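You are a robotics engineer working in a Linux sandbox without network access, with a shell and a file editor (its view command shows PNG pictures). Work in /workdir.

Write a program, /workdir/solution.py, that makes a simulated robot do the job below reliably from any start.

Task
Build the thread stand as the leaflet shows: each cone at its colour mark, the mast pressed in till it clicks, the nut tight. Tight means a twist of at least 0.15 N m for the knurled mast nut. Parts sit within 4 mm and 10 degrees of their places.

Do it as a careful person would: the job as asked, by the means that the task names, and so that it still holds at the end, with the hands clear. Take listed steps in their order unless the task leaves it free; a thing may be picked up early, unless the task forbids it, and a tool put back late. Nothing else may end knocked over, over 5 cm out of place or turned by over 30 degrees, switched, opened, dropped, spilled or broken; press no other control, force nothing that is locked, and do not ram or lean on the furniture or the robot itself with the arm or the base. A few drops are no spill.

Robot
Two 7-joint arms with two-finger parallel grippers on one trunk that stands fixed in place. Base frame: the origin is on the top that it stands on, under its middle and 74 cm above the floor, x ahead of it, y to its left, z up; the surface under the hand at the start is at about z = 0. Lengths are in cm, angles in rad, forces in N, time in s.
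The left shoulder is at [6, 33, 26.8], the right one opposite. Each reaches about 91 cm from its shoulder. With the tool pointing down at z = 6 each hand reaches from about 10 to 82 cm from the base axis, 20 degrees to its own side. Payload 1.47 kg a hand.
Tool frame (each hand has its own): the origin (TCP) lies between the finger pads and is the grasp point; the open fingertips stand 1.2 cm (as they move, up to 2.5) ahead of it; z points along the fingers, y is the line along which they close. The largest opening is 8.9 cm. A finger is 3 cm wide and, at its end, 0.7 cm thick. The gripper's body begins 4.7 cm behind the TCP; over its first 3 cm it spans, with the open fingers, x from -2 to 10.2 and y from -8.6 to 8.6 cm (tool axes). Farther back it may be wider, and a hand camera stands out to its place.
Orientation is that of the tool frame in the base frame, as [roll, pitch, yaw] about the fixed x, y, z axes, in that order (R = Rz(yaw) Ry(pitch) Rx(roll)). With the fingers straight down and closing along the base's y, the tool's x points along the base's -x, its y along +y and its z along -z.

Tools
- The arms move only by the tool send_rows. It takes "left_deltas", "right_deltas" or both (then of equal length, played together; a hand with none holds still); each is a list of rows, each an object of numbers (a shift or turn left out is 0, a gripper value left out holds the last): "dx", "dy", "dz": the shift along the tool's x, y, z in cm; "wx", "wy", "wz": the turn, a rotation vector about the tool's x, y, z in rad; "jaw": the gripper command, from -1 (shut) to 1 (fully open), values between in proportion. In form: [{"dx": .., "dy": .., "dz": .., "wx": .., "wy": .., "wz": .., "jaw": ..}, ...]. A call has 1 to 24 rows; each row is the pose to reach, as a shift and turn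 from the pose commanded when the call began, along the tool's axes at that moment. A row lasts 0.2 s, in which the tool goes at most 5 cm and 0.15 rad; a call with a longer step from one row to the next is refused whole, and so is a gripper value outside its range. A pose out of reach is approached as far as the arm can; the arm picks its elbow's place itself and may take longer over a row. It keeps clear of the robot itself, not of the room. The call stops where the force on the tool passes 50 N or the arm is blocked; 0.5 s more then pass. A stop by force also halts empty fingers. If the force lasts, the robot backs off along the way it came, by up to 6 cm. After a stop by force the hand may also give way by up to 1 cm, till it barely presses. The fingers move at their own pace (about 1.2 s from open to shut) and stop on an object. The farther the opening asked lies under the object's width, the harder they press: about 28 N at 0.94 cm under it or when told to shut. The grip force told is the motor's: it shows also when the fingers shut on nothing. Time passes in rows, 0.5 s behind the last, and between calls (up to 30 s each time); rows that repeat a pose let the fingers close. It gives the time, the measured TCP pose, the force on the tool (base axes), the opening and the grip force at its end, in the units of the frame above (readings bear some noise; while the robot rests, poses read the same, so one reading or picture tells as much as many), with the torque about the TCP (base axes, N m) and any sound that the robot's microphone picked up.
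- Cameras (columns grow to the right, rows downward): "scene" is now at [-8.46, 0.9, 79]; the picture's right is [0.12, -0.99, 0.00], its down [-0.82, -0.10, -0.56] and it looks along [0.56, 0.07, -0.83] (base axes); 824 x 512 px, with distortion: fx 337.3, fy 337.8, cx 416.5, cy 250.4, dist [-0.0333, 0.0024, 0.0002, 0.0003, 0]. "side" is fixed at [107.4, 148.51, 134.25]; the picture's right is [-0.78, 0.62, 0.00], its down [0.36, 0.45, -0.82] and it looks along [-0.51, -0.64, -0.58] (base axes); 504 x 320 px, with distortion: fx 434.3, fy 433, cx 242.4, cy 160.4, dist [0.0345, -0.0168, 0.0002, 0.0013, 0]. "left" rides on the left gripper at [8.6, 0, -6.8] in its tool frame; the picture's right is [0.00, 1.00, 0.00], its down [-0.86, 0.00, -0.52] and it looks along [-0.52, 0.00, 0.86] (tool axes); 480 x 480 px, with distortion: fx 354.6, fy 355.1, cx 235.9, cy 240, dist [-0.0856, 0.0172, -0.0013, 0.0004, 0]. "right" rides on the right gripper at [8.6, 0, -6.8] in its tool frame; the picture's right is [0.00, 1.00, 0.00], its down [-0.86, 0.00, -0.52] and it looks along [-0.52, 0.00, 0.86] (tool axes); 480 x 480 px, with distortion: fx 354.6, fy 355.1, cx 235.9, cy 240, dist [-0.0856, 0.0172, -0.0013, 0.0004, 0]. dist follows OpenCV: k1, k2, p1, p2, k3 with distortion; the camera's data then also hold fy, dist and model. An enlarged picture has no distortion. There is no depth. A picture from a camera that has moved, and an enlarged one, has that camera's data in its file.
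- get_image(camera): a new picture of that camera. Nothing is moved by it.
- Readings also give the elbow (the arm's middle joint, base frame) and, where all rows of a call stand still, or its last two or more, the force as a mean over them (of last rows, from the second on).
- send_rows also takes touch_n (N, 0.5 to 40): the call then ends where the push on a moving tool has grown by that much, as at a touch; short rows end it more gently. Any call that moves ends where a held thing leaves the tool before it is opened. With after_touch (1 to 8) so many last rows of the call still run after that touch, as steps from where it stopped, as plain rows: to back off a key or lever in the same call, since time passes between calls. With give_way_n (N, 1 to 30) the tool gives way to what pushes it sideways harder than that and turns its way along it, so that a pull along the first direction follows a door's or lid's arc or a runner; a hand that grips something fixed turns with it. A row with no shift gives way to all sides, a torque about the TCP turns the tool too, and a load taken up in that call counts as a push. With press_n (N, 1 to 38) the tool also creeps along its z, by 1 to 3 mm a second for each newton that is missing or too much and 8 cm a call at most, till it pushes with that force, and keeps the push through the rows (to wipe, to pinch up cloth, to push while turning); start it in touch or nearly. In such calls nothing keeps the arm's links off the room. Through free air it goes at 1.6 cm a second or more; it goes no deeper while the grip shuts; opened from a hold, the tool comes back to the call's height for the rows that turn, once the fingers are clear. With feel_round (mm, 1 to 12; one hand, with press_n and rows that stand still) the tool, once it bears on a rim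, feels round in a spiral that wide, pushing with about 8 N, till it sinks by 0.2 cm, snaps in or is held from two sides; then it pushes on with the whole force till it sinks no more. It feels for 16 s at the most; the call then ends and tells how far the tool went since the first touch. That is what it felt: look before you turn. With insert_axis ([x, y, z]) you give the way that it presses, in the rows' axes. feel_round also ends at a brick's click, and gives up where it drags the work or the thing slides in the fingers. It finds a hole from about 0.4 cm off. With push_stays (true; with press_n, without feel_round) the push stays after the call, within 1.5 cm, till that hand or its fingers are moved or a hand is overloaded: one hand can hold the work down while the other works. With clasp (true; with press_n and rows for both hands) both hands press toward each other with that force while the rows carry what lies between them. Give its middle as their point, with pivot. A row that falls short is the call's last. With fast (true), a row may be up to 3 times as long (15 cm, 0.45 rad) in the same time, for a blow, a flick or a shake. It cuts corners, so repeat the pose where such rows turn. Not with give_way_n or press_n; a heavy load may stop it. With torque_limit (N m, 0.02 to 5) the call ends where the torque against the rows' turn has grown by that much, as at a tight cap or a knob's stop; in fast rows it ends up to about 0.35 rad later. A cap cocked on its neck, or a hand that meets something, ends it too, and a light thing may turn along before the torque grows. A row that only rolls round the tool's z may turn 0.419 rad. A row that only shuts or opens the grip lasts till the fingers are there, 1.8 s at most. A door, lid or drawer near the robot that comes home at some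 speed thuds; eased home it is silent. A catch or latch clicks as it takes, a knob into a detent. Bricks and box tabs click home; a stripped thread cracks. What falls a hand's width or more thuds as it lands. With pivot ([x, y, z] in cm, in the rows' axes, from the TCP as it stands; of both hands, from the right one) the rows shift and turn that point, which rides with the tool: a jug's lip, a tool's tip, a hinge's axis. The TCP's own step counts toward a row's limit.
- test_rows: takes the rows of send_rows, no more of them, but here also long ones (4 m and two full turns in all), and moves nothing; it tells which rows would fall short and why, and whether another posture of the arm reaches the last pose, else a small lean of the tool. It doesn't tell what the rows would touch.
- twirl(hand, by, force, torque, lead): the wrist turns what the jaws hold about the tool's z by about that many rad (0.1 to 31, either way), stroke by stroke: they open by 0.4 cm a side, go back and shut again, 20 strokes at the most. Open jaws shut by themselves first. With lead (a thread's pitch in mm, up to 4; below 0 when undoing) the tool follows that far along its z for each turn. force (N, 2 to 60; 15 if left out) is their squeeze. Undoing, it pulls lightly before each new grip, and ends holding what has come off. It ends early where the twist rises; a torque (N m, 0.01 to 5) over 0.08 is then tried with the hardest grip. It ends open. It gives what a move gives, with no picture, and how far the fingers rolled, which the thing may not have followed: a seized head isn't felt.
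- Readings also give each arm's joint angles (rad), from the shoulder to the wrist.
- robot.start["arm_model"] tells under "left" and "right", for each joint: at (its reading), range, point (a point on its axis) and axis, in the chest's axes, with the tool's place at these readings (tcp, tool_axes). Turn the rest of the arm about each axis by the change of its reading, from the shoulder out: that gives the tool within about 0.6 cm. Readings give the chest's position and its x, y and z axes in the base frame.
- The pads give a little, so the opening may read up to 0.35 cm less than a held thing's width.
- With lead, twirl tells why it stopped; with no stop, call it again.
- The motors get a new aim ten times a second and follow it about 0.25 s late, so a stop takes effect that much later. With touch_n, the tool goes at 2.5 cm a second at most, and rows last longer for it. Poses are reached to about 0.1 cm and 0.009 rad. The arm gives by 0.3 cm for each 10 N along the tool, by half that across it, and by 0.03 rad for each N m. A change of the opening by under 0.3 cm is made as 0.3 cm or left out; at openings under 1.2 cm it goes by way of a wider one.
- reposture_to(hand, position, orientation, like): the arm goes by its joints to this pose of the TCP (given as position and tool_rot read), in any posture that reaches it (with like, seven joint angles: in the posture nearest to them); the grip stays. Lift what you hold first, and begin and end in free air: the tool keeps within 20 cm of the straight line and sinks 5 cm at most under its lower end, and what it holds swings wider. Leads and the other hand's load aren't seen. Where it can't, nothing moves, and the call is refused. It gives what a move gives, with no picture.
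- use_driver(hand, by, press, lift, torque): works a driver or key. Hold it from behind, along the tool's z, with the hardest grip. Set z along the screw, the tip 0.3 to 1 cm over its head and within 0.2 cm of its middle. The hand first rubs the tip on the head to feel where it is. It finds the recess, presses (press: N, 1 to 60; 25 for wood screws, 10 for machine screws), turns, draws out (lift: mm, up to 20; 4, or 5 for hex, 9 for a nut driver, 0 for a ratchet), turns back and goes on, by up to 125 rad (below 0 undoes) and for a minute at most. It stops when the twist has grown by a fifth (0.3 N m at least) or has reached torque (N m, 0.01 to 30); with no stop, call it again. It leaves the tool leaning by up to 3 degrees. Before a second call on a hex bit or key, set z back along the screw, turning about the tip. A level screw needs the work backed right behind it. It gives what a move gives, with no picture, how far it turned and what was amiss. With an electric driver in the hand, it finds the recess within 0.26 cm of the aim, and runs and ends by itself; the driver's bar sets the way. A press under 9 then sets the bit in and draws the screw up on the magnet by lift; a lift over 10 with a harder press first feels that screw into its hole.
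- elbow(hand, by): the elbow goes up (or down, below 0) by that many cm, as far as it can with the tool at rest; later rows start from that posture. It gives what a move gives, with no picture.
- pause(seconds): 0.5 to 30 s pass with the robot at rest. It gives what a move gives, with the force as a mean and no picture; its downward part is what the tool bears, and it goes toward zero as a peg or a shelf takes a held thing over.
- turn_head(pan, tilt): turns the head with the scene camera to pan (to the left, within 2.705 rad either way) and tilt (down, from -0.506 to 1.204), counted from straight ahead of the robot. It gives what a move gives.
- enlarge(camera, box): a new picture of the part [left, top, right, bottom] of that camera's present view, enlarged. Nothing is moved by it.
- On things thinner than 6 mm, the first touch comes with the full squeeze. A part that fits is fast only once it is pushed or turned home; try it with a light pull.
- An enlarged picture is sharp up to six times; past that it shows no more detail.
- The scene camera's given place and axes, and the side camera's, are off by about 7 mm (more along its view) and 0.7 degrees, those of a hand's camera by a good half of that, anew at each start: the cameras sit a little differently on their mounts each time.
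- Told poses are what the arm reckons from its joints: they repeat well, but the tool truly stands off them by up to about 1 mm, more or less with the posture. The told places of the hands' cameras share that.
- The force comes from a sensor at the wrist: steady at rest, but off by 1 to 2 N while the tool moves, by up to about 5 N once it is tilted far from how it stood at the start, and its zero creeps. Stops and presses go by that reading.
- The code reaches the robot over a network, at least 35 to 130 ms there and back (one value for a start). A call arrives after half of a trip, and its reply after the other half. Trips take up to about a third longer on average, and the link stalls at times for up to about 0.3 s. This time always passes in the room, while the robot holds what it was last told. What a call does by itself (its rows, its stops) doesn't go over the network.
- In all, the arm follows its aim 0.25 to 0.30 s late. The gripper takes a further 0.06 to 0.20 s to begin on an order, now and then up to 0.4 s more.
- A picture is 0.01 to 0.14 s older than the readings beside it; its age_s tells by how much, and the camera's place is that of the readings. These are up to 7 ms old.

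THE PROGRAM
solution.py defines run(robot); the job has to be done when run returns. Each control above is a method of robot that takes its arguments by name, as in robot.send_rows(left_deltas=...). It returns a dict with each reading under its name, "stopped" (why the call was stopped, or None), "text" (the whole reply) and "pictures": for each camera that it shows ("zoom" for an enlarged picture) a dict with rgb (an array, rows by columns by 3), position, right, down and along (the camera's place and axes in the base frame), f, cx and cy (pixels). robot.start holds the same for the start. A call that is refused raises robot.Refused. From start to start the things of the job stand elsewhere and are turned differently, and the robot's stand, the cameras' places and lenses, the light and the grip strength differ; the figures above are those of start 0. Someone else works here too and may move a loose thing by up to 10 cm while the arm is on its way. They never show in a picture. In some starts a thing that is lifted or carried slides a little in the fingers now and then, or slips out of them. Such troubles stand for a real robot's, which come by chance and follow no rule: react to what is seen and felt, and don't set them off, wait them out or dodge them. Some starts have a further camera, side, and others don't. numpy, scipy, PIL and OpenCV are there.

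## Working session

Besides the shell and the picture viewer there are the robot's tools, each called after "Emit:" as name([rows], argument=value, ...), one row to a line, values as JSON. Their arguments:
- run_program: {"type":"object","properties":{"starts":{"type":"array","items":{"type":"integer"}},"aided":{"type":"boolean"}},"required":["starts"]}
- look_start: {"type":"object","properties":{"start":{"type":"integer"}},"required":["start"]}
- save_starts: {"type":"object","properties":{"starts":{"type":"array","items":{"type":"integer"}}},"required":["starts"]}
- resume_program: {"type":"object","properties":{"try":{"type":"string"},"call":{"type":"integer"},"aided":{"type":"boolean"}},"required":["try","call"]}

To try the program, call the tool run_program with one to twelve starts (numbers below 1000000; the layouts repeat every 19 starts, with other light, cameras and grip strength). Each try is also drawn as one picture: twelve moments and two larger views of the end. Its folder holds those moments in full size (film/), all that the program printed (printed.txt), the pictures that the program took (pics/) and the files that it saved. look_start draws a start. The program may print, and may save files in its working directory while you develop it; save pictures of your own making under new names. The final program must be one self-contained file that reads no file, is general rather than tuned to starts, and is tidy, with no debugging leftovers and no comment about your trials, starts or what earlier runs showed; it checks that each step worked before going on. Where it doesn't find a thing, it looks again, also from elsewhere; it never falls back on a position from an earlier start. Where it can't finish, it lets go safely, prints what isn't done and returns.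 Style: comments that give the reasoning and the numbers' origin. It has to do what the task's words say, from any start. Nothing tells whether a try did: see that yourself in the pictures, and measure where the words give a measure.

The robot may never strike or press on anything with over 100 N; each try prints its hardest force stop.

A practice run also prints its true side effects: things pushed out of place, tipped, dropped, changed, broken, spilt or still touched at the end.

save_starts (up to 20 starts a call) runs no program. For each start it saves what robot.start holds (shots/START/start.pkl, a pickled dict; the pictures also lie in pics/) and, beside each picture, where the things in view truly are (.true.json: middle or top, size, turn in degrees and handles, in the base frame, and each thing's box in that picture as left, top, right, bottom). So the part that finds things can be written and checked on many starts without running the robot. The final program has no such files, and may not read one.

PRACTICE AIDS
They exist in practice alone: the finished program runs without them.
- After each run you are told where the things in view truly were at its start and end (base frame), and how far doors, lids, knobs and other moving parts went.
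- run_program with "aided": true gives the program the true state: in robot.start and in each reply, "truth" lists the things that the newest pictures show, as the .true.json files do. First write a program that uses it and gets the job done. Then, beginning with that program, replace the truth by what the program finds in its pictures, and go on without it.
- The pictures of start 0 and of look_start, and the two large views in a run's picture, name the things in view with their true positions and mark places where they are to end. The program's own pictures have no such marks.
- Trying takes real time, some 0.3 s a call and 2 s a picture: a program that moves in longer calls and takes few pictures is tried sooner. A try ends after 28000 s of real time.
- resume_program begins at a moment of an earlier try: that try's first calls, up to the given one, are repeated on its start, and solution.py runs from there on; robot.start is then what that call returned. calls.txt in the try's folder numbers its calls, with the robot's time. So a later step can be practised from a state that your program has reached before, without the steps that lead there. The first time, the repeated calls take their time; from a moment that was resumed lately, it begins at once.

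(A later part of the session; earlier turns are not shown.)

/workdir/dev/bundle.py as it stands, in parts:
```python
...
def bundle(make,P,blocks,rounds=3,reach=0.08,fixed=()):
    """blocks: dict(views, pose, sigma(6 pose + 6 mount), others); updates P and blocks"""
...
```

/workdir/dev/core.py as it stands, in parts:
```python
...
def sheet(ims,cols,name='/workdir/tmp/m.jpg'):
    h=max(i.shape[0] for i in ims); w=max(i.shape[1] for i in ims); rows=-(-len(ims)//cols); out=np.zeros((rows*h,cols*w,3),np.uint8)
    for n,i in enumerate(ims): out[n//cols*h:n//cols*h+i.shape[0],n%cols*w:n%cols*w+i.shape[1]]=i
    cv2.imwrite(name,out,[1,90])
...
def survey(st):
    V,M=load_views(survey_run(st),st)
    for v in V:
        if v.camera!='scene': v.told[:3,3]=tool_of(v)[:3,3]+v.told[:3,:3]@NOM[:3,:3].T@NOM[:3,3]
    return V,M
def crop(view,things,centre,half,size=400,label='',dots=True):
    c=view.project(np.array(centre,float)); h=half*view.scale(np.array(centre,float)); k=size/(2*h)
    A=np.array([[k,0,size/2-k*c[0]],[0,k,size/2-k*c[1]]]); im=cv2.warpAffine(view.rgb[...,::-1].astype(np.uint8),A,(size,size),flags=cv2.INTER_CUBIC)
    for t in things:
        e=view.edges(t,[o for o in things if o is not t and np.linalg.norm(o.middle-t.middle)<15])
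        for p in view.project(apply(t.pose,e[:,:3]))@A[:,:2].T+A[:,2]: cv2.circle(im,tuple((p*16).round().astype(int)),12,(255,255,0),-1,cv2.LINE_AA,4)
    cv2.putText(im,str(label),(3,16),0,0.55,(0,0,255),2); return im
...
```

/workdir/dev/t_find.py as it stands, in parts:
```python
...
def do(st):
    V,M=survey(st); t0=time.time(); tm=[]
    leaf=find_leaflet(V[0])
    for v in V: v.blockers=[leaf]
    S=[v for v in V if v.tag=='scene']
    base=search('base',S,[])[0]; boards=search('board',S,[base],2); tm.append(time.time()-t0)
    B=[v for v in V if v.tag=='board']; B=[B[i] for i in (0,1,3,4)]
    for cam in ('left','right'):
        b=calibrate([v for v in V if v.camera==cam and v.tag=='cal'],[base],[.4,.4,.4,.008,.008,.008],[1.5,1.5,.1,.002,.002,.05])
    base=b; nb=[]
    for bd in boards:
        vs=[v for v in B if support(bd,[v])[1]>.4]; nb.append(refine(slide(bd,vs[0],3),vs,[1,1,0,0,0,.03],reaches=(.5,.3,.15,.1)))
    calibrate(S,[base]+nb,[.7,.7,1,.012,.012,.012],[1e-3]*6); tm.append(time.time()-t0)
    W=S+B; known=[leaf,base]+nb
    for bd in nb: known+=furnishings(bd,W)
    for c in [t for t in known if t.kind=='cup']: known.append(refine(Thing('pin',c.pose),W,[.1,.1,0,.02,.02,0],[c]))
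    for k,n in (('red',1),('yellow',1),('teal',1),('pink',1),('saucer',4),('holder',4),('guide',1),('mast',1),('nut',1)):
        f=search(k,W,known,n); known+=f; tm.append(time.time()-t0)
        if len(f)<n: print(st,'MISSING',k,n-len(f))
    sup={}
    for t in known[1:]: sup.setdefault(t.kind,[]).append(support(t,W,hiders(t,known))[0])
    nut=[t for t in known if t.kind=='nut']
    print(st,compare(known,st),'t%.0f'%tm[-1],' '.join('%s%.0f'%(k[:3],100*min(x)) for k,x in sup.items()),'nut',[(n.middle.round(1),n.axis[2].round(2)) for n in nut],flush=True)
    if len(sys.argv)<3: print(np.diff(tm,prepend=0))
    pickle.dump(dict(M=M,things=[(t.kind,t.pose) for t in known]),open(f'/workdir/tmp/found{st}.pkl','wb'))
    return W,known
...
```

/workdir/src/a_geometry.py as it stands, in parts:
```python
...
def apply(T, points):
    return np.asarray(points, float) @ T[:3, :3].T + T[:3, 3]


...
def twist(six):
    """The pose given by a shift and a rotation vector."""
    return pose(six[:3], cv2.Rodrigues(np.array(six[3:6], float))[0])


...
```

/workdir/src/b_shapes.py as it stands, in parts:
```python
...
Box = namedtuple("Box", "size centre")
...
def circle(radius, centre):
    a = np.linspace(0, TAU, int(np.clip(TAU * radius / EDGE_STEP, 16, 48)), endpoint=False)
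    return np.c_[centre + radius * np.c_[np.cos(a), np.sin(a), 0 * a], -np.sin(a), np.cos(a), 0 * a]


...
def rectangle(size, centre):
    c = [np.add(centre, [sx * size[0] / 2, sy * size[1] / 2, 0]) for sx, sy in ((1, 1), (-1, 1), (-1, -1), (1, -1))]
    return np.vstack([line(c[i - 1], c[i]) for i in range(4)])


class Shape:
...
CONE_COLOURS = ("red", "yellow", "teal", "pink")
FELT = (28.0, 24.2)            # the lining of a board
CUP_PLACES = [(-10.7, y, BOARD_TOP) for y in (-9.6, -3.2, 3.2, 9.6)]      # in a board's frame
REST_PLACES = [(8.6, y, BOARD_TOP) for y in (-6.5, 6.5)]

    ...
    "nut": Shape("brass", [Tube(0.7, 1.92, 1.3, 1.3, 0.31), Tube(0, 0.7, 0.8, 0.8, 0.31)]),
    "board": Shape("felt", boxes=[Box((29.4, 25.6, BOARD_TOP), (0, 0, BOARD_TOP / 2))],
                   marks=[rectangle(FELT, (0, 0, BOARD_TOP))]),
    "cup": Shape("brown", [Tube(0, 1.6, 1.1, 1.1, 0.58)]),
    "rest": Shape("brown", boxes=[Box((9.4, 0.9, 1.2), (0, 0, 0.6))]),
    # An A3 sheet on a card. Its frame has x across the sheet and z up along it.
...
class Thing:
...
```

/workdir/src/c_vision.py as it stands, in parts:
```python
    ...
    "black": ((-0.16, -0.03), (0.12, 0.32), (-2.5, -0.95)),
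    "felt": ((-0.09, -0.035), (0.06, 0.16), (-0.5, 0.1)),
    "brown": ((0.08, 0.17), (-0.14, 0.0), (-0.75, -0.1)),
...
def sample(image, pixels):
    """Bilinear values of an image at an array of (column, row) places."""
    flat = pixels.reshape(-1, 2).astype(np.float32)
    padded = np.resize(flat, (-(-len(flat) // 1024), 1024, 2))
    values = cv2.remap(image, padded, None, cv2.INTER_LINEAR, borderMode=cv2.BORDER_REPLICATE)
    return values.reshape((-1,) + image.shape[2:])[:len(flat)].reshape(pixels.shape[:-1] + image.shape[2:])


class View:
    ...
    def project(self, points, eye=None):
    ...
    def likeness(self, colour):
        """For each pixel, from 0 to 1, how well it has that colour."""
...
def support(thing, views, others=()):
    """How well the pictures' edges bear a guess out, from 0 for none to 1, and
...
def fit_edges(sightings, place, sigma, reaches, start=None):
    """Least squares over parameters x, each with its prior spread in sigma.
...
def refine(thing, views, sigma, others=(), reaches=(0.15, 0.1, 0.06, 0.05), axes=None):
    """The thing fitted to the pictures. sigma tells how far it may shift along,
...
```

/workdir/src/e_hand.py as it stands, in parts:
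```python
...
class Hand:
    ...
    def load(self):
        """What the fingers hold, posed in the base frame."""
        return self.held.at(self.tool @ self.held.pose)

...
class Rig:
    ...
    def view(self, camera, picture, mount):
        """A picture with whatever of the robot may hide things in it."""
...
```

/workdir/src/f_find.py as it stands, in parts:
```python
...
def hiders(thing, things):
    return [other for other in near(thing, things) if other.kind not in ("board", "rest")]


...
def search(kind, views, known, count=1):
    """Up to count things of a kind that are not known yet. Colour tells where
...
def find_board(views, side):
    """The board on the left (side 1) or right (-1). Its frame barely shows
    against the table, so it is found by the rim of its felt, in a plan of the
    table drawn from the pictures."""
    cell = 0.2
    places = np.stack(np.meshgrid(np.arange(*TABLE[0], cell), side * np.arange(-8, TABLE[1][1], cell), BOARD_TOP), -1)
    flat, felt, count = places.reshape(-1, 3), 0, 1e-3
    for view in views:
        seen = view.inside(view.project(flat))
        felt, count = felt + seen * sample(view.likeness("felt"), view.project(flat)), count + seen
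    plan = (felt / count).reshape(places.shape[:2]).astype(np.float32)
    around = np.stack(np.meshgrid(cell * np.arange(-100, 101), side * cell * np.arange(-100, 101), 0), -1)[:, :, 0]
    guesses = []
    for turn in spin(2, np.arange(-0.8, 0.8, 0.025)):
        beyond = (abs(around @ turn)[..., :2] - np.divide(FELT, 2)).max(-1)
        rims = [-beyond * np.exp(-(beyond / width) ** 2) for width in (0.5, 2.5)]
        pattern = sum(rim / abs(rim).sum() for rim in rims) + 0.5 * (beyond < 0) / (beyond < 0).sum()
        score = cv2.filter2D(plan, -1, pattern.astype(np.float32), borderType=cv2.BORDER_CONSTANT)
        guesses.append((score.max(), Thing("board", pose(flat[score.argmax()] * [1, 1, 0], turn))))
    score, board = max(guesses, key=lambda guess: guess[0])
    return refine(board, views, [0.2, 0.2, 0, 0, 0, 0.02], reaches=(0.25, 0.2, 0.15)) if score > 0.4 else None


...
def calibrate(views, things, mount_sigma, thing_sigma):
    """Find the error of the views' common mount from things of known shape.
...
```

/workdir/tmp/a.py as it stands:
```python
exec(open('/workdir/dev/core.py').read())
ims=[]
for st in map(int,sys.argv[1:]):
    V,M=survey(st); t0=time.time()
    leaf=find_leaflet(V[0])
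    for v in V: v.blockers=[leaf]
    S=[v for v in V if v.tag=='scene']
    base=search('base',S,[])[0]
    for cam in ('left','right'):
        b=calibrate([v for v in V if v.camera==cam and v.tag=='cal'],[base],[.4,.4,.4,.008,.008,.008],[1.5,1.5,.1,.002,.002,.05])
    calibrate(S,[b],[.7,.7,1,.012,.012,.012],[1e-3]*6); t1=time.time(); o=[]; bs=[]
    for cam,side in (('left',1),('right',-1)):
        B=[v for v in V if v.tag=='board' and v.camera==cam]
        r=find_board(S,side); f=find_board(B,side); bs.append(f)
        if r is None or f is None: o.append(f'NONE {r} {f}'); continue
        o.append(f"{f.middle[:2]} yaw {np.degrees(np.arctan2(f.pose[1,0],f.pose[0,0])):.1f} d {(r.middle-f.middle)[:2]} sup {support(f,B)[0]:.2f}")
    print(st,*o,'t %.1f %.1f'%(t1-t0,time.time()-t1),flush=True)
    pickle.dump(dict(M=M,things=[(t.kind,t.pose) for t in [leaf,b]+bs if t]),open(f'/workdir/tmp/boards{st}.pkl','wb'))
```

View /workdir/tmp/m.jpg

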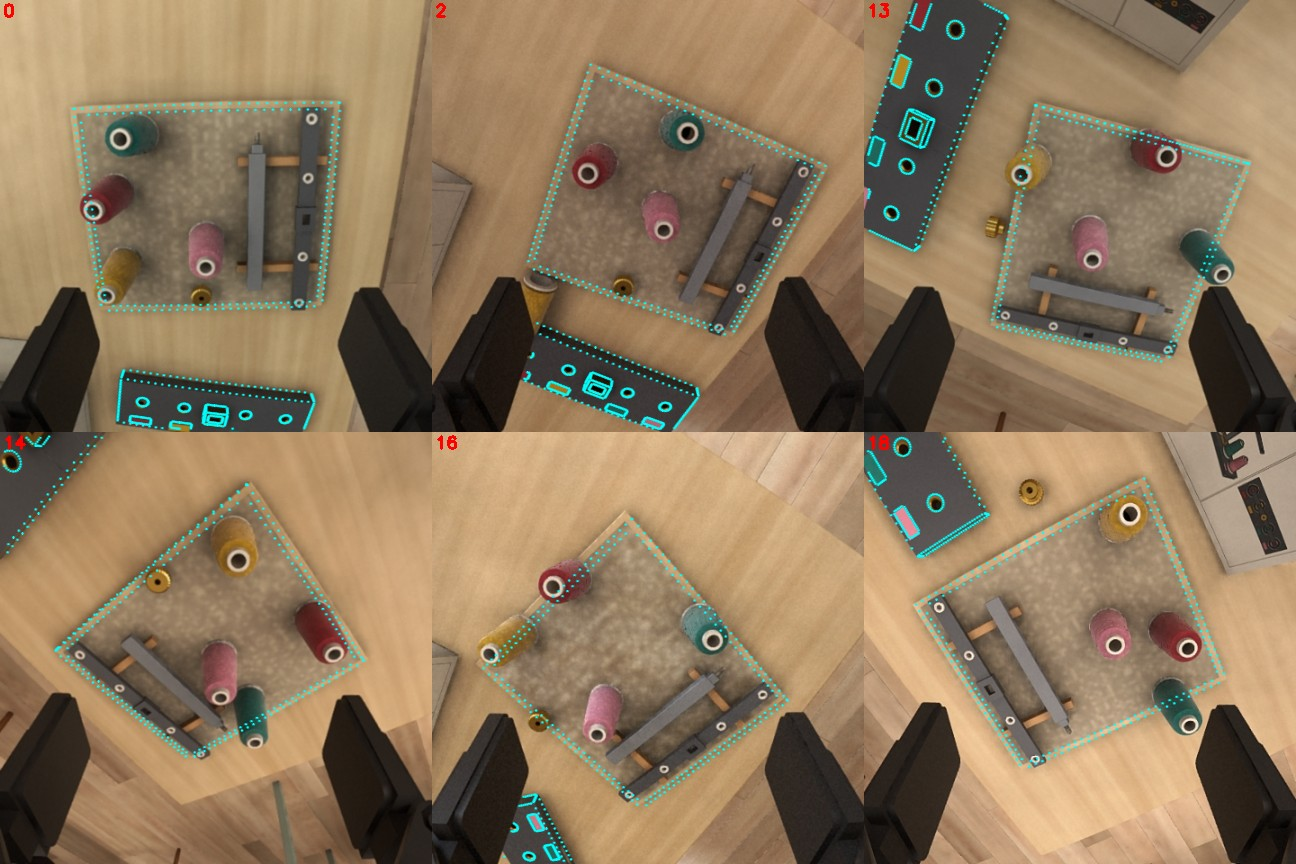

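```bash
cd /workdir; python3 - <<'E'
s=open('src/f_find.py').read()
s=s.replace('''        felt, count = felt + seen * sample(view.likeness("felt"), view.project(flat)), count + seen
''','''        # What stands on the rim is neither felt nor wood, and so counts for nothing.
        felt = felt + seen * sample(view.likeness("felt") - view.likeness("wood"), view.project(flat))
        count = count + seen
''').replace('''        pattern = sum(rim / abs(rim).sum() for rim in rims) + 0.5 * (beyond < 0) / (beyond < 0).sum()
''','''        pattern = sum(rim / abs(rim).sum() for rim in rims) + 0.3 * (beyond < 0) / (beyond < 0).sum()
''').replace("    return refine(board, views, [0.2","    print('   score %.2f'%score,end='')\n    return refine(board, views, [0.2")
open('src/f_find.py','w').write(s)
s=open('src/c_vision.py').read()
s=s.replace('''    "felt": (''','''    "wood": ((-0.025, 0.04), (-0.07, 0.04), (-0.6, 0.3)),
    "felt": (''')
open('src/c_vision.py','w').write(s)
E
export OMP_NUM_THREADS=1; python3 tmp/a.py 0 1 2 3 4 5 6 7 8 9 > tmp/o1 2>&1 & python3 tmp/a.py 10 11 12 13 14 15 16 17 18 > tmp/o2 2>&1; wait; cat tmp/o1 tmp/o2 | sed 's/   score//g'
```

```text
 1.54 1.48 1.87 1.710 [46.46 43.91] yaw 1.5 d [ 0.   -0.17] sup 0.54 [ 48.48 -17.69] yaw 5.8 d [-0.46  0.29] sup 0.60 t 4.3 3.4
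 1.35 1.31 1.73 1.551 [49.4  37.52] yaw 14.1 d [0.54 0.03] sup 0.46 [ 47.33 -27.39] yaw 2.3 d [-0.19  0.13] sup 0.46 t 4.4 4.2
 1.48 1.48 1.69 1.542 [49.85 25.91] yaw 8.7 d [0.57 0.17] sup 0.64 [ 49.5  -37.36] yaw 1.4 d [-0.19  0.1 ] sup 0.36 t 3.8 3.4
 1.43 1.41 1.81 1.653 [48.82 36.1 ] yaw 1.4 d [-0.4   0.08] sup 0.45 [ 46.5 -29.2] yaw 4.6 d [0.09 0.03] sup 0.59 t 4.0 4.7
 1.56 1.29 1.81 1.724 [48.64 25.81] yaw 2.6 d [ 0.09 -0.04] sup 0.49 [ 48.26 -39.36] yaw 1.9 d [-0.09  0.2 ] sup 0.59 t 6.2 4.6
 1.57 1.50 1.77 1.595 [48.31 33.86] yaw 0.1 d [0.38 0.18] sup 0.57 [ 49.21 -28.99] yaw -4.8 d [0.12 0.11] sup 0.54 t 4.5 3.9
 1.54 1.34 1.70 1.466 [47.28 25.9 ] yaw 2.9 d [-0.23  0.02] sup 0.44 [ 50.45 -37.78] yaw 1.9 d [-0.13 -0.08] sup 0.42 t 3.8 4.5
 1.43 1.30 1.70 1.537 [46.26 47.02] yaw 7.4 d [-0.16 -0.16] sup 0.49 [ 48.13 -19.56] yaw 0.3 d [0.16 0.16] sup 0.54 t 4.8 3.4
 1.45 1.43 1.72 1.608 [47.42 23.05] yaw -5.7 d [ 0.18 -0.02] sup 0.52 [ 49.63 -36.63] yaw 2.9 d [0.09 0.04] sup 0.48 t 3.6 3.3
 1.42 1.36 1.75 1.489 [48.   34.31] yaw 2.9 d [-0.15 -0.21] sup 0.55 [ 47.87 -29.59] yaw 2.5 d [-0.32 -0.06] sup 0.52 t 4.3 3.6
 1.48 1.53 1.68 1.5410 [49.28 45.97] yaw -9.7 d [ 0.16 -0.35] sup 0.51 [ 46.98 -16.94] yaw 3.8 d [-0.16  0.2 ] sup 0.45 t 5.6 4.4
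 1.52 1.44 1.81 1.6711 [47.03 44.27] yaw -10.1 d [0.39 0.05] sup 0.53 [ 49.02 -17.44] yaw 0.1 d [0.33 0.13] sup 0.58 t 5.6 3.4
 1.50 1.38 1.75 1.6012 [50.34 33.39] yaw -8.8 d [ 0.31 -0.27] sup 0.48 [ 50.35 -28.45] yaw 0.4 d [-0.24  0.12] sup 0.54 t 3.8 4.3
 1.39 1.32 1.77 1.6313 [48.86 25.58] yaw 15.5 d [-0.16 -0.08] sup 0.44 [ 50.45 -37.35] yaw 2.6 d [-0.25  0.25] sup 0.54 t 3.7 4.2
 1.41 1.38 1.80 1.5314 [48.04 47.31] yaw 8.9 d [-0.45  0.12] sup 0.54 [ 46.85 -16.37] yaw -8.7 d [ 0.06 -0.02] sup 0.49 t 5.8 4.4
 1.51 1.49 1.67 1.5615 [48.5  31.63] yaw -7.4 d [ 0.16 -0.18] sup 0.60 [ 48.73 -27.95] yaw 0.1 d [-0.24  0.05] sup 0.48 t 4.1 3.9
 1.38 1.24 1.51 1.4516 [47.8 27.2] yaw -17.4 d [-0.27 -0.33] sup 0.30 [ 48.64 -38.01] yaw -0.3 d [-0.07  0.05] sup 0.51 t 3.8 3.3
 1.44 1.33 1.54 1.4717 [48.67 24.03] yaw 0.9 d [-0.39 -0.08] sup 0.50 [ 46.88 -36.65] yaw -2.9 d [0.19 0.04] sup 0.50 t 5.0 4.6
 1.45 1.38 1.74 1.6218 [47.09 15.23] yaw -2.5 d [ 0.27 -0.27] sup 0.56 [ 48.67 -48.01] yaw -0.0 d [-0.02  0.07] sup 0.46 t 5.3 3.6
```

```bash
cd /workdir; python3 - <<'E'
s=open('src/f_find.py').read()
s=s.replace("    print('   score %.2f'%score,end='')\n","").replace("if score > 0.4 else None","if score > 0.8 else None")
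open('src/f_find.py','w').write(s)
E
cat > tmp/b.py <<'E'
exec(open('/workdir/dev/bundle.py').read())
np.set_printoptions(precision=3)
side=sys.argv[1]
def make(L,W,H,fl,fw,fz,cx,cy,cz,cr,rl,rw):
    m=[rectangle((fl,fw),(0,0,fz))]; bx=[Box((L,W,H),(0,0,H/2))]
    if side=='right': m+=[circle(cr,(cx,y*cy,cz)) for y in (-1.5,-.5,.5,1.5)]
    else: bx+=[Box((rl,rw,cz-H),(cx,y*cy,(cz+H)/2)) for y in (-.5,.5)]
    return Shape(boxes=bx,marks=m)
P=dict(L=29.4,W=25.6,H=1.2,fl=28.,fw=24.2,fz=1.2,cx=-10.7,cy=6.4,cz=2.8,cr=1.1,rl=9.4,rw=.9)
if side=='left': P.update(cx=8.6,cy=13.,cz=2.4)
blocks=[]
for st in range(19):
    V,M=survey(st); c=pickle.load(open(f'/workdir/tmp/boards{st}.pkl','rb'))
    for k in M: M[k][:]=c['M'][k]
    T=[Thing(k,p) for k,p in c['things']]
    vs=[v for v in V if v.camera==side and v.tag=='board']
    blocks.append(dict(views=vs,pose=T[2 if side=='left' else 3].pose,sigma=[1,1,.03,.001,.001,.05]+[0]*6,vsig=[.05]*3,st=st))
bundle(make,P,blocks,3,reach=.35); bundle(make,P,blocks,3,reach=.2); bundle(make,P,blocks,2,reach=.15)
S=make(**P)
print([ (b['st'],round(support(Thing('b',b['pose'],S),b['views'])[0],2), b['x'][:2].round(2).tolist()) for b in blocks])
sheet([crop(v,[Thing('b',b['pose'],S)],apply(b['pose'],[x,y,1]),5,380,b['st']) for b in blocks[:2] for v in b['views'][1:2] for x,y in ((-11,-9),(11,9))],4,f'tmp/{side}.jpg')
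E
export OMP_NUM_THREADS=1; python3 tmp/b.py left > tmp/o1 2>&1 & python3 tmp/b.py right > tmp/o2 2>&1; wait; cat tmp/o1 tmp/o2; python3 -c "
import cv2,numpy as np
cv2.imwrite('tmp/m.jpg',np.vstack([cv2.imread('tmp/left.jpg'),cv2.imread('tmp/right.jpg')]))"
```

```text
median miss px 0.563 L=29.541(17) W=25.812(14) H=1.093(16) fl=28.144(16) fw=24.409(12) fz=1.141(16) cx=8.611(7) cy=13.002(7) cz=2.300(15) cr=1.100(300) rl=9.456(12) rw=0.930(4)
median miss px 0.391 L=29.625(16) W=25.855(13) H=1.077(16) fl=28.221(15) fw=24.429(12) fz=1.134(16) cx=8.621(7) cy=13.007(7) cz=2.292(15) cr=1.100(300) rl=9.508(12) rw=0.940(4)
median miss px 0.375 L=29.692(16) W=25.868(13) H=1.071(16) fl=28.287(15) fw=24.430(12) fz=1.136(16) cx=8.630(7) cy=13.007(7) cz=2.294(15) cr=1.100(300) rl=9.553(12) rw=0.941(4)
[(0, 0.41, [-0.12, 0.1]), (1, 0.37, [0.03, 0.05]), (2, 0.42, [0.1, 0.09]), (3, 0.37, [-0.13, -0.04]), (4, 0.46, [-0.12, 0.11]), (5, 0.41, [0.13, 0.12]), (6, 0.43, [-0.15, 0.1]), (7, 0.4, [-0.03, 0.04]), (8, 0.43, [-0.05, 0.13]), (9, 0.4, [0.04, 0.12]), (10, 0.41, [-0.05, -0.06]), (11, 0.4, [0.11, 0.09]), (12, 0.4, [0.02, 0.05]), (13, 0.41, [-0.07, 0.01]), (14, 0.43, [-0.16, 0.1]), (15, 0.43, [0.1, 0.05]), (16, 0.31, [-0.1, -0.08]), (17, 0.36, [-0.07, 0.05]), (18, 0.43, [0.08, -0.1])]
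median miss px 0.653 L=29.592(18) W=25.856(14) H=1.007(17) fl=28.086(16) fw=24.414(13) fz=1.134(16) cx=-10.805(7) cy=6.411(4) cz=2.726(15) cr=1.079(3) rl=9.400(300) rw=0.900(300)
median miss px 0.382 L=29.615(17) W=25.913(13) H=0.970(16) fl=28.074(16) fw=24.451(12) fz=1.118(16) cx=-10.820(7) cy=6.411(4) cz=2.712(15) cr=1.082(2) rl=9.400(300) rw=0.900(300)
median miss px 0.351 L=29.595(17) W=25.926(13) H=0.963(17) fl=28.054(16) fw=24.459(12) fz=1.115(16) cx=-10.810(7) cy=6.412(4) cz=2.714(16) cr=1.084(2) rl=9.400(300) rw=0.900(300)
[(0, 0.58, [-0.08, 0.05]), (1, 0.5, [-0.12, 0.02]), (2, 0.38, [0.03, -0.05]), (3, 0.57, [-0.04, -0.03]), (4, 0.63, [-0.07, 0.09]), (5, 0.56, [0.03, 0.06]), (6, 0.48, [-0.09, -0.01]), (7, 0.55, [-0.12, 0.11]), (8, 0.45, [0.13, 0.09]), (9, 0.48, [0.02, 0.02]), (10, 0.52, [-0.01, 0.11]), (11, 0.54, [-0.0, 0.07]), (12, 0.47, [0.02, 0.11]), (13, 0.46, [0.05, 0.08]), (14, 0.51, [-0.02, 0.02]), (15, 0.44, [-0.04, -0.02]), (16, 0.49, [0.11, 0.02]), (17, 0.52, [-0.07, 0.1]), (18, 0.44, [0.08, 0.07])]
```

View /workdir/tmp/m.jpg

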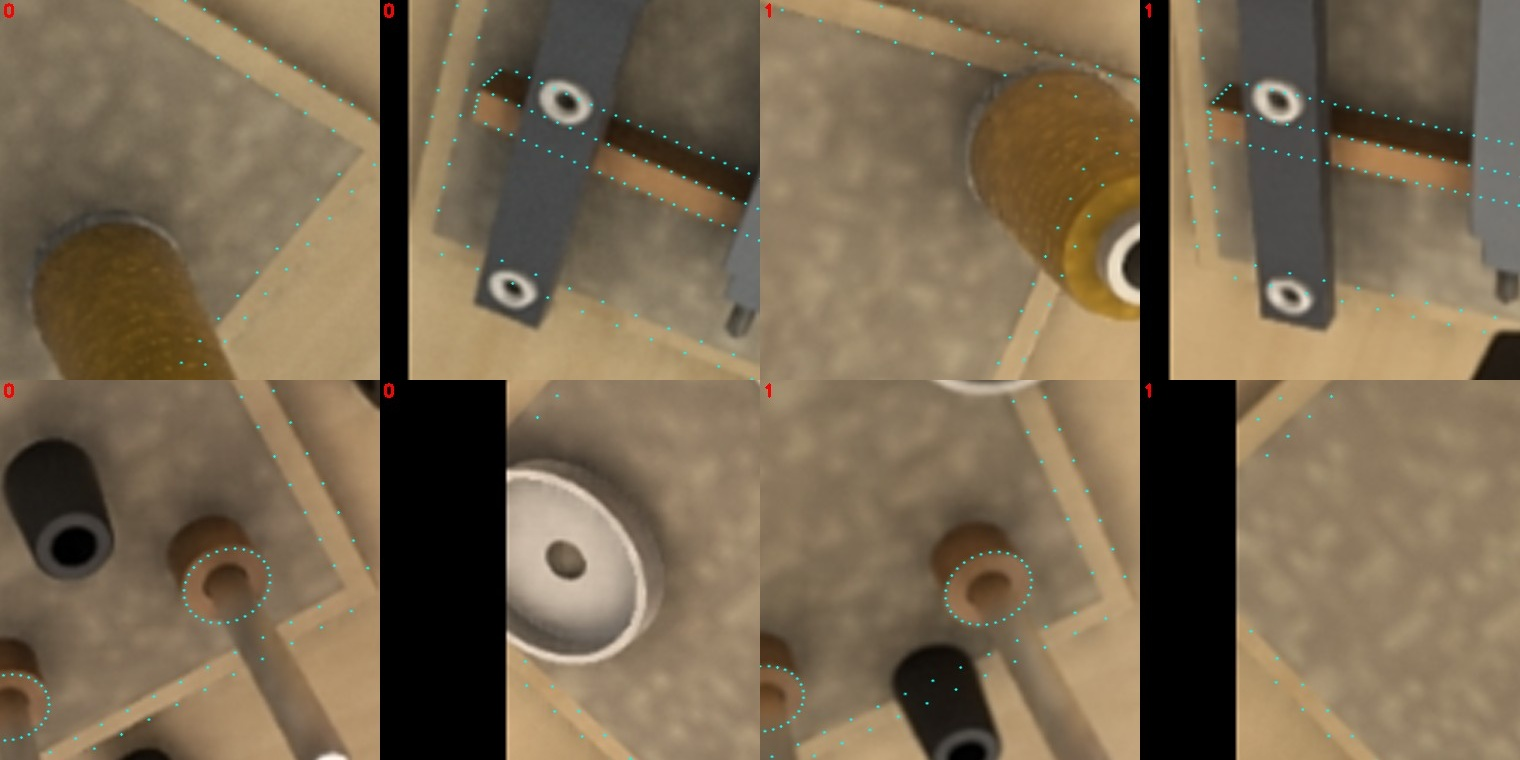

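```bash
cd /workdir; sed -i 's/P=dict(L=29.4,W=25.6,H=1.2,fl=28.,fw=24.2/P=dict(L=30.,W=26.,H=1.2,fl=28.6,fw=24.6/' tmp/b.py; sed -i 's/Box((29.4, 25.6, BOARD_TOP)/Box((30, 26, BOARD_TOP)/; s/FELT = (28.0, 24.2)/FELT = (28.6, 24.6)/' src/b_shapes.py
export OMP_NUM_THREADS=1; python3 tmp/a.py 0 1 2 3 4 5 6 7 8 9 > tmp/o1 2>&1 & python3 tmp/a.py 10 11 12 13 14 15 16 17 18 > tmp/o2 2>&1; wait; cat tmp/o1 tmp/o2 | cut -c1-150 | awk 'NR%3==0'
python3 tmp/b.py left > tmp/o1 2>&1 & python3 tmp/b.py right > tmp/o2 2>&1; wait; cat tmp/o1 tmp/o2 | cut -c1-200
```

```text
2 [50.1  26.11] yaw 8.7 d [-0.06  0.1 ] sup 0.64 [ 49.38 -37.4 ] yaw 1.7 d [-0.05 -0.01] sup 0.54 t 3.5 3.2
5 [48.6  34.03] yaw 0.1 d [-0.19 -0.04] sup 0.64 [ 49.49 -28.97] yaw -4.8 d [-0.08 -0.07] sup 0.63 t 3.6 3.2
8 [47.44 23.21] yaw -5.6 d [ 0.07 -0.16] sup 0.62 [ 49.53 -36.55] yaw 3.2 d [-0.   -0.03] sup 0.68 t 3.6 3.2
11 [47.28 44.37] yaw -10.2 d [-0.07 -0.02] sup 0.61 [ 49.29 -17.36] yaw 0.1 d [-0.19 -0.06] sup 0.60 t 4.2 3.2
14 [47.75 47.42] yaw 9.0 d [-0.13 -0.01] sup 0.61 [ 47.03 -16.38] yaw -8.6 d [-0.11  0.16] sup 0.55 t 4.0 3.2
17 [48.56 23.96] yaw 2.1 d [-0.21  0.04] sup 0.43 [ 47.07 -36.54] yaw -3.2 d [0.07 0.01] sup 0.56 t 3.7 3.2
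median miss px 0.493 L=29.914(15) W=25.910(13) H=1.109(16) fl=28.438(14) fw=24.445(12) fz=1.151(16) cx=8.688(8) cy=13.004(7) cz=2.306(16) cr=1.100(300) rl=9.503(13) rw=0.935(4)
median miss px 0.326 L=29.902(15) W=25.908(13) H=1.057(16) fl=28.418(13) fw=24.441(12) fz=1.137(16) cx=8.713(7) cy=13.013(7) cz=2.287(15) cr=1.100(300) rl=9.537(11) rw=0.939(4)
median miss px 0.311 L=29.903(15) W=25.909(13) H=1.038(16) fl=28.417(13) fw=24.441(12) fz=1.134(16) cx=8.716(7) cy=13.013(7) cz=2.284(15) cr=1.100(300) rl=9.543(11) rw=0.940(4)
[(0, 0.42, [0.05, -0.03]), (1, 0.38, [-0.03, -0.05]), (2, 0.41, [-0.08, -0.09]), (3, 0.39, [-0.0, -0.01]), (4, 0.46, [-0.07, -0.03]), (5, 0.41, [-0.09, -0.05]), (6, 0.45, [0.02, -0.01]), (7, 0.41, [-0
median miss px 0.551 L=29.990(15) W=25.919(13) H=1.019(17) fl=28.462(14) fw=24.465(12) fz=1.143(16) cx=-10.691(8) cy=6.393(5) cz=2.826(17) cr=1.066(4) rl=9.400(300) rw=0.900(300)
median miss px 0.342 L=29.976(15) W=25.912(13) H=0.993(17) fl=28.443(14) fw=24.450(12) fz=1.134(16) cx=-10.751(9) cy=6.383(5) cz=2.836(17) cr=1.058(4) rl=9.400(300) rw=0.900(300)
median miss px 0.317 L=29.975(15) W=25.913(13) H=0.987(16) fl=28.441(14) fw=24.449(12) fz=1.131(16) cx=-10.861(8) cy=6.391(4) cz=2.806(17) cr=1.062(3) rl=9.400(300) rw=0.900(300)
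[(0, 0.58, [-0.12, 0.01]), (1, 0.52, [-0.1, 0.04]), (2, 0.52, [-0.06, -0.02]), (3, 0.61, [0.05, 0.02]), (4, 0.61, [-0.08, -0.05]), (5, 0.57, [-0.05, 0.0]), (6, 0.52, [-0.02, -0.0]), (7, 0.57, [-0.11, 
```

```bash
cd /workdir; sed -i 's/FELT = (28.6, 24.6)/FELT = (28.5, 24.5)/; s/CUP_PLACES = \[(-10.7/CUP_PLACES = [(-11.0/; s/REST_PLACES = \[(8.6/REST_PLACES = [(8.7/; s/Box((9.4, 0.9, 1.2), (0, 0, 0.6))/Box((9.6, 0.95, 1.2), (0, 0, 0.6))/' src/b_shapes.py
python3 - <<'E'
s=open('/workdir/dev/t_find.py').read()
a=s.index("    base=search('base',S"); b=s.index("    W=S+B;")
s=s[:a]+'''    base=search('base',S,[])[0]
    for cam in ('left','right'):
        b=calibrate([v for v in V if v.camera==cam and v.tag=='cal'],[base],[.4,.4,.4,.008,.008,.008],[1.5,1.5,.1,.002,.002,.05])
    base=b; B=[v for v in V if v.tag=='board']
    nb=[find_board(B[:3],1),find_board(B[3:],-1)]
    calibrate(S,[base],[.7,.7,1,.012,.012,.012],[1e-3]*6)
    sightings=[(v,t,[]) for v in S for t in [base]+nb]
    M['scene'][:]=fit_edges(sightings,lambda x,k:(sightings[k][0].told@twist(x),sightings[k][1].pose),[.7,.7,1,.012,.012,.012],(.35,.25,.15,.1),M['scene'])
    tm.append(time.time()-t0)
'''+s[b:]
open('/workdir/dev/t_find.py','w').write(s)
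E
export OMP_NUM_THREADS=1; python3 dev/t_find.py 0 1 2 3 4 5 6 7 8 9 > tmp/o1 2>&1 & python3 dev/t_find.py 10 11 12 13 14 15 16 17 18 > tmp/o2 2>&1; wait; cat tmp/o1 tmp/o2 | sed 's/array//g; s/np.float64//g'
```

```text
0 ['saucer@[58.5, -7.8, 1.8] d=[ 0.25 -0.06 -0.35] tilt 0/0', 'holder@[41.5, -35.0, 1.1] d=[-0.06 -0.03 -0.43] tilt 95/95', 'saucer@[51.4, -22.1, 1.8] d=[ 0.11 -0.04 -0.4 ] tilt 3/0', 'saucer@[59.2, -18.4, 1.8] d=[ 0.15 -0.09 -0.37] tilt 1/0', 'holder@[30.5, -24.0, 1.1] d=[-0.12  0.11 -0.56] tilt 96/95'] t30 bas80 boa63 res35 cup45 pin30 red76 yel72 tea74 pin69 sau80 hol75 gui40 mas58 nut44 nut [(([41.2,  9.6,  3.1]), (0.13))]
1 [] t40 bas81 boa70 res54 cup66 pin44 red76 yel78 tea81 pin73 sau87 hol76 gui74 mas65 nut79 nut [(([50.8, 27.1,  2.2]), (1.0))]
2 [] t40 bas85 boa73 res23 cup69 pin42 red81 yel63 tea81 pin69 sau82 hol74 gui78 mas41 nut78 nut [(([49.1, 15.8,  2.2]), (1.0))]
3 [] t44 bas86 boa74 res50 cup67 pin38 red80 yel79 tea80 pin72 sau85 hol90 gui78 mas68 nut74 nut [(([43.8, 23.5,  2.2]), (0.99))]
4 [] t44 bas89 boa70 res52 cup64 pin49 red79 yel77 tea79 pin70 sau77 hol64 gui80 mas68 nut81 nut [(([46.5, 15.8,  2.1]), (1.0))]
5 [] t39 bas84 boa75 res48 cup75 pin44 red79 yel69 tea82 pin75 sau86 hol80 gui74 mas67 nut79 nut [(([45.6, 27.1,  2.1]), (1.0))]
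6 MISSING nut 1
6 ['saucer@[61.3, -48.8, 1.8] d=[ 0.07 -0.35 -0.18] tilt 0/0'] t39 bas85 boa72 res55 cup63 pin49 red81 yel78 tea84 pin78 sau82 hol77 gui82 mas72 nut []
7 [] t40 bas83 boa73 res33 cup67 pin45 red78 yel73 tea78 pin71 sau76 hol74 gui66 mas61 nut80 nut [(([47.7, 37.1,  2.3]), (1.0))]
8 [] t41 bas83 boa75 res43 cup69 pin49 red78 yel74 tea76 pin69 sau75 hol74 gui76 mas60 nut80 nut [(([41.1, 16.8,  2.1]), (1.0))]
9 [] t27 bas84 boa77 res41 cup67 pin51 red78 yel65 tea77 pin64 sau76 hol76 gui71 mas61 nut77 nut [(([40.5, 28.3,  2.1]), (1.0))]
10 [] t33 bas89 boa72 res48 cup68 pin50 red81 yel78 tea84 pin74 sau76 hol92 gui80 mas66 nut56 nut [(([41.7, 31.4,  1.2]), (0.01))]
11 [] t44 bas87 boa74 res55 cup67 pin47 red81 yel76 tea83 pin73 sau80 hol71 gui71 mas64 nut80 nut [(([46.7, 34.9,  2.2]), (1.0))]
12 [] t33 bas87 boa74 res46 cup65 pin48 red79 yel79 tea77 pin74 sau86 hol76 gui76 mas56 nut68 nut [(([51.3, 15.6,  0.9]), (-1.0))]
13 MISSING nut 1
13 [] t45 bas90 boa71 res47 cup67 pin51 red81 yel78 tea81 pin74 sau87 hol82 gui79 mas69 nut []
14 [] t43 bas87 boa72 res52 cup66 pin53 red78 yel78 tea78 pin72 sau79 hol86 gui78 mas64 nut79 nut [(([47.5, 35.7,  2.1]), (1.0))]
15 [] t40 bas90 boa71 res25 cup72 pin49 red80 yel70 tea77 pin75 sau85 hol90 gui82 mas27 nut80 nut [(([39.6, 28.8,  2.1]), (1.0))]
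16 MISSING saucer 1
16 ['saucer@[33.0, -36.3, 1.5] d=[11.69 -3.21  0.36] tilt 0/22'] t33 bas86 boa73 res49 cup70 pin48 red78 yel76 tea80 pin75 sau85 hol83 gui79 mas65 nut78 nut [(([39.8, 17.2,  2.2]), (1.0))]
17 MISSING saucer 2
17 ['saucer@[54.5, -49.5, 1.8] d=[ 0.12 22.93  0.08] tilt 1/7', 'saucer@[62.6, -42.2, 1.4] d=[-7.98 15.63  0.48] tilt 1/19', 'yellow@[37.7, 12.1, 5.3] d=[ 0.34 -0.1  -0.23] tilt 0/0'] t42 bas84 boa56 res16 cup64 pin42 red68 yel65 tea72 pin59 sau85 hol79 gui44 mas65 nut33 nut [(([ 45. , -11.4,   3.4]), (-0.25))]
18 [] t40 bas87 boa76 res50 cup74 pin48 red82 yel76 tea85 pin76 sau85 hol79 gui81 mas68 nut69 nut [(([43. , -1.7,  0.9]), (-1.0))]
```

```bash
cd /workdir; cat >> dev/core.py <<'E'
def found(st):
    V,M=survey(st); c=pickle.load(open(f'/workdir/tmp/found{st}.pkl','rb'))
    for k in M: M[k][:]=c['M'][k]
    T=[Thing(k,p) for k,p in c['things']]
    for v in V: v.blockers=[T[0]]
    return V,M,T
E
cat > tmp/c.py <<'E'
exec(open('/workdir/dev/core.py').read())
np.set_printoptions(precision=3)
ref=pickle.load(open('dev/cal.pkl','rb'))
for st in (0,17,6,2,15):
    V,M,T=found(st)
    for k in M: print(st,k,M[k],M[k]-ref[st]['M'][k])
    print(' '.join(f"{v.camera[0]}{v.tag[0]}:"+'/'.join('%.0f'%(100*support(t,[v],hiders(t,T))[0]) for t in T[1:4]) for v in V[1:]))
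ims=[]
for st,c in ((0,(55,44,2)),(17,(55,24,2)),(2,(56,26,2)),(15,(56,31,2))):
    V,M,T=found(st); ims+=[crop(v,T[1:],c,15,380,st) for v in (V[1],V[4])]
sheet(ims,4)
E
python3 tmp/c.py
```

```text
0 scene [ 0.276  0.463 -0.239 -0.004 -0.01   0.008] [ 0.204  0.161  0.084  0.001 -0.003  0.01 ]
0 left [-0.279 -0.303  0.185 -0.001  0.004 -0.001] [ 0.014 -0.025  0.031 -0.    -0.     0.001]
0 right [-0.26  -0.206  0.164 -0.005 -0.008  0.009] [ 0.013 -0.043  0.04  -0.    -0.001 -0.   ]
ss:93/70/0 ss:93/78/57 ss:0/0/56 lb:66/76/0 lb:0/73/0 lb:0/64/0 lc:92/0/26 lc:73/94/0 lc:68/0/73 lc:77/95/0 lc:55/0/68 rb:99/0/72 rb:25/0/60 rb:62/50/71 rc:94/76/42 rc:89/79/59 rc:93/59/0 rc:92/0/42 rc:95/55/0
17 scene [ 0.532  0.215 -0.668 -0.004 -0.005  0.   ] [ 0.556  0.07  -0.213  0.001 -0.006 -0.002]
17 left [-0.184  0.311  0.469 -0.005 -0.001 -0.005] [ 0.015 -0.008  0.015  0.    -0.001  0.004]
17 right [-0.195 -0.361 -0.035  0.001 -0.002  0.002] [ 0.005 -0.029  0.031 -0.    -0.    -0.   ]
ss:0/58/0 ss:93/64/80 ss:96/0/74 lb:97/59/0 lb:67/52/0 lb:0/46/0 lc:70/31/72 lc:39/0/63 lc:82/0/0 lc:51/55/48 lc:40/35/66 rb:88/0/69 rb:68/31/65 rb:69/57/52 rc:93/85/89 rc:94/0/76 rc:94/91/82 rc:91/78/0 rc:94/36/64
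6 scene [-1.205  0.275  0.574  0.018  0.001  0.016] [-0.808  0.153 -0.104  0.002  0.008  0.003]
6 left [ 0.381  0.451 -0.035  0.004 -0.004  0.   ] [-0.001 -0.023  0.026 -0.     0.    -0.   ]
6 right [ 0.253  0.038  0.287  0.003 -0.006  0.005] [-0.008 -0.021  0.023 -0.     0.    -0.   ]
ss:0/76/0 ss:92/80/71 ss:89/0/72 lb:92/80/0 lb:78/81/0 lb:79/78/83 lc:93/0/0 lc:97/87/0 lc:94/93/0 lc:92/0/0 lc:90/0/88 rb:28/0/69 rb:78/63/73 rb:0/0/71 rc:93/90/84 rc:95/83/0 rc:95/0/0 rc:91/-47/0 rc:94/80/81
2 scene [-0.142  0.782 -0.775  0.003 -0.009 -0.005] [ 0.221  0.005 -0.045  0.001 -0.002  0.   ]
2 left [-0.312 -0.001 -0.226 -0.001  0.005 -0.001] [ 0.006 -0.015  0.012 -0.    -0.     0.   ]
2 right [ 0.21   0.285 -0.11   0.001  0.007  0.001] [ 0.001 -0.024  0.023 -0.    -0.     0.   ]
ss:0/76/0 ss:92/79/76 ss:95/0/75 lb:84/76/0 lb:94/76/0 lb:0/73/0 lc:85/92/0 lc:90/84/84 lc:87/85/94 lc:90/87/0 lc:86/85/0 rb:0/0/71 rb:66/0/72 rb:76/94/72 rc:92/96/0 rc:94/80/96 rc:96/80/0 rc:95/94/0 rc:93/89/0
15 scene [ 0.409  0.786  0.512  0.003 -0.006  0.   ] [ 0.501  0.328 -0.137  0.004 -0.005 -0.   ]
15 left [ 0.088  0.075  0.611 -0.004  0.01   0.002] [ 0.007 -0.022  0.03  -0.    -0.    -0.   ]
15 right [ 0.124  0.158  0.074  0.006  0.007 -0.003] [-0.007 -0.008  0.01  -0.     0.    -0.   ]
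ss:93/68/0 ss:93/73/83 ss:0/0/80 lb:83/74/0 lb:79/68/0 lb:0/74/0 lc:95/66/0 lc:93/71/0 lc:94/81/82 lc:93/80/0 lc:91/77/80 rb:98/0/77 rb:98/0/74 rb:0/0/66 rc:94/86/94 rc:96/93/0 rc:92/87/77 rc:95/67/45 rc:93/84/0
```

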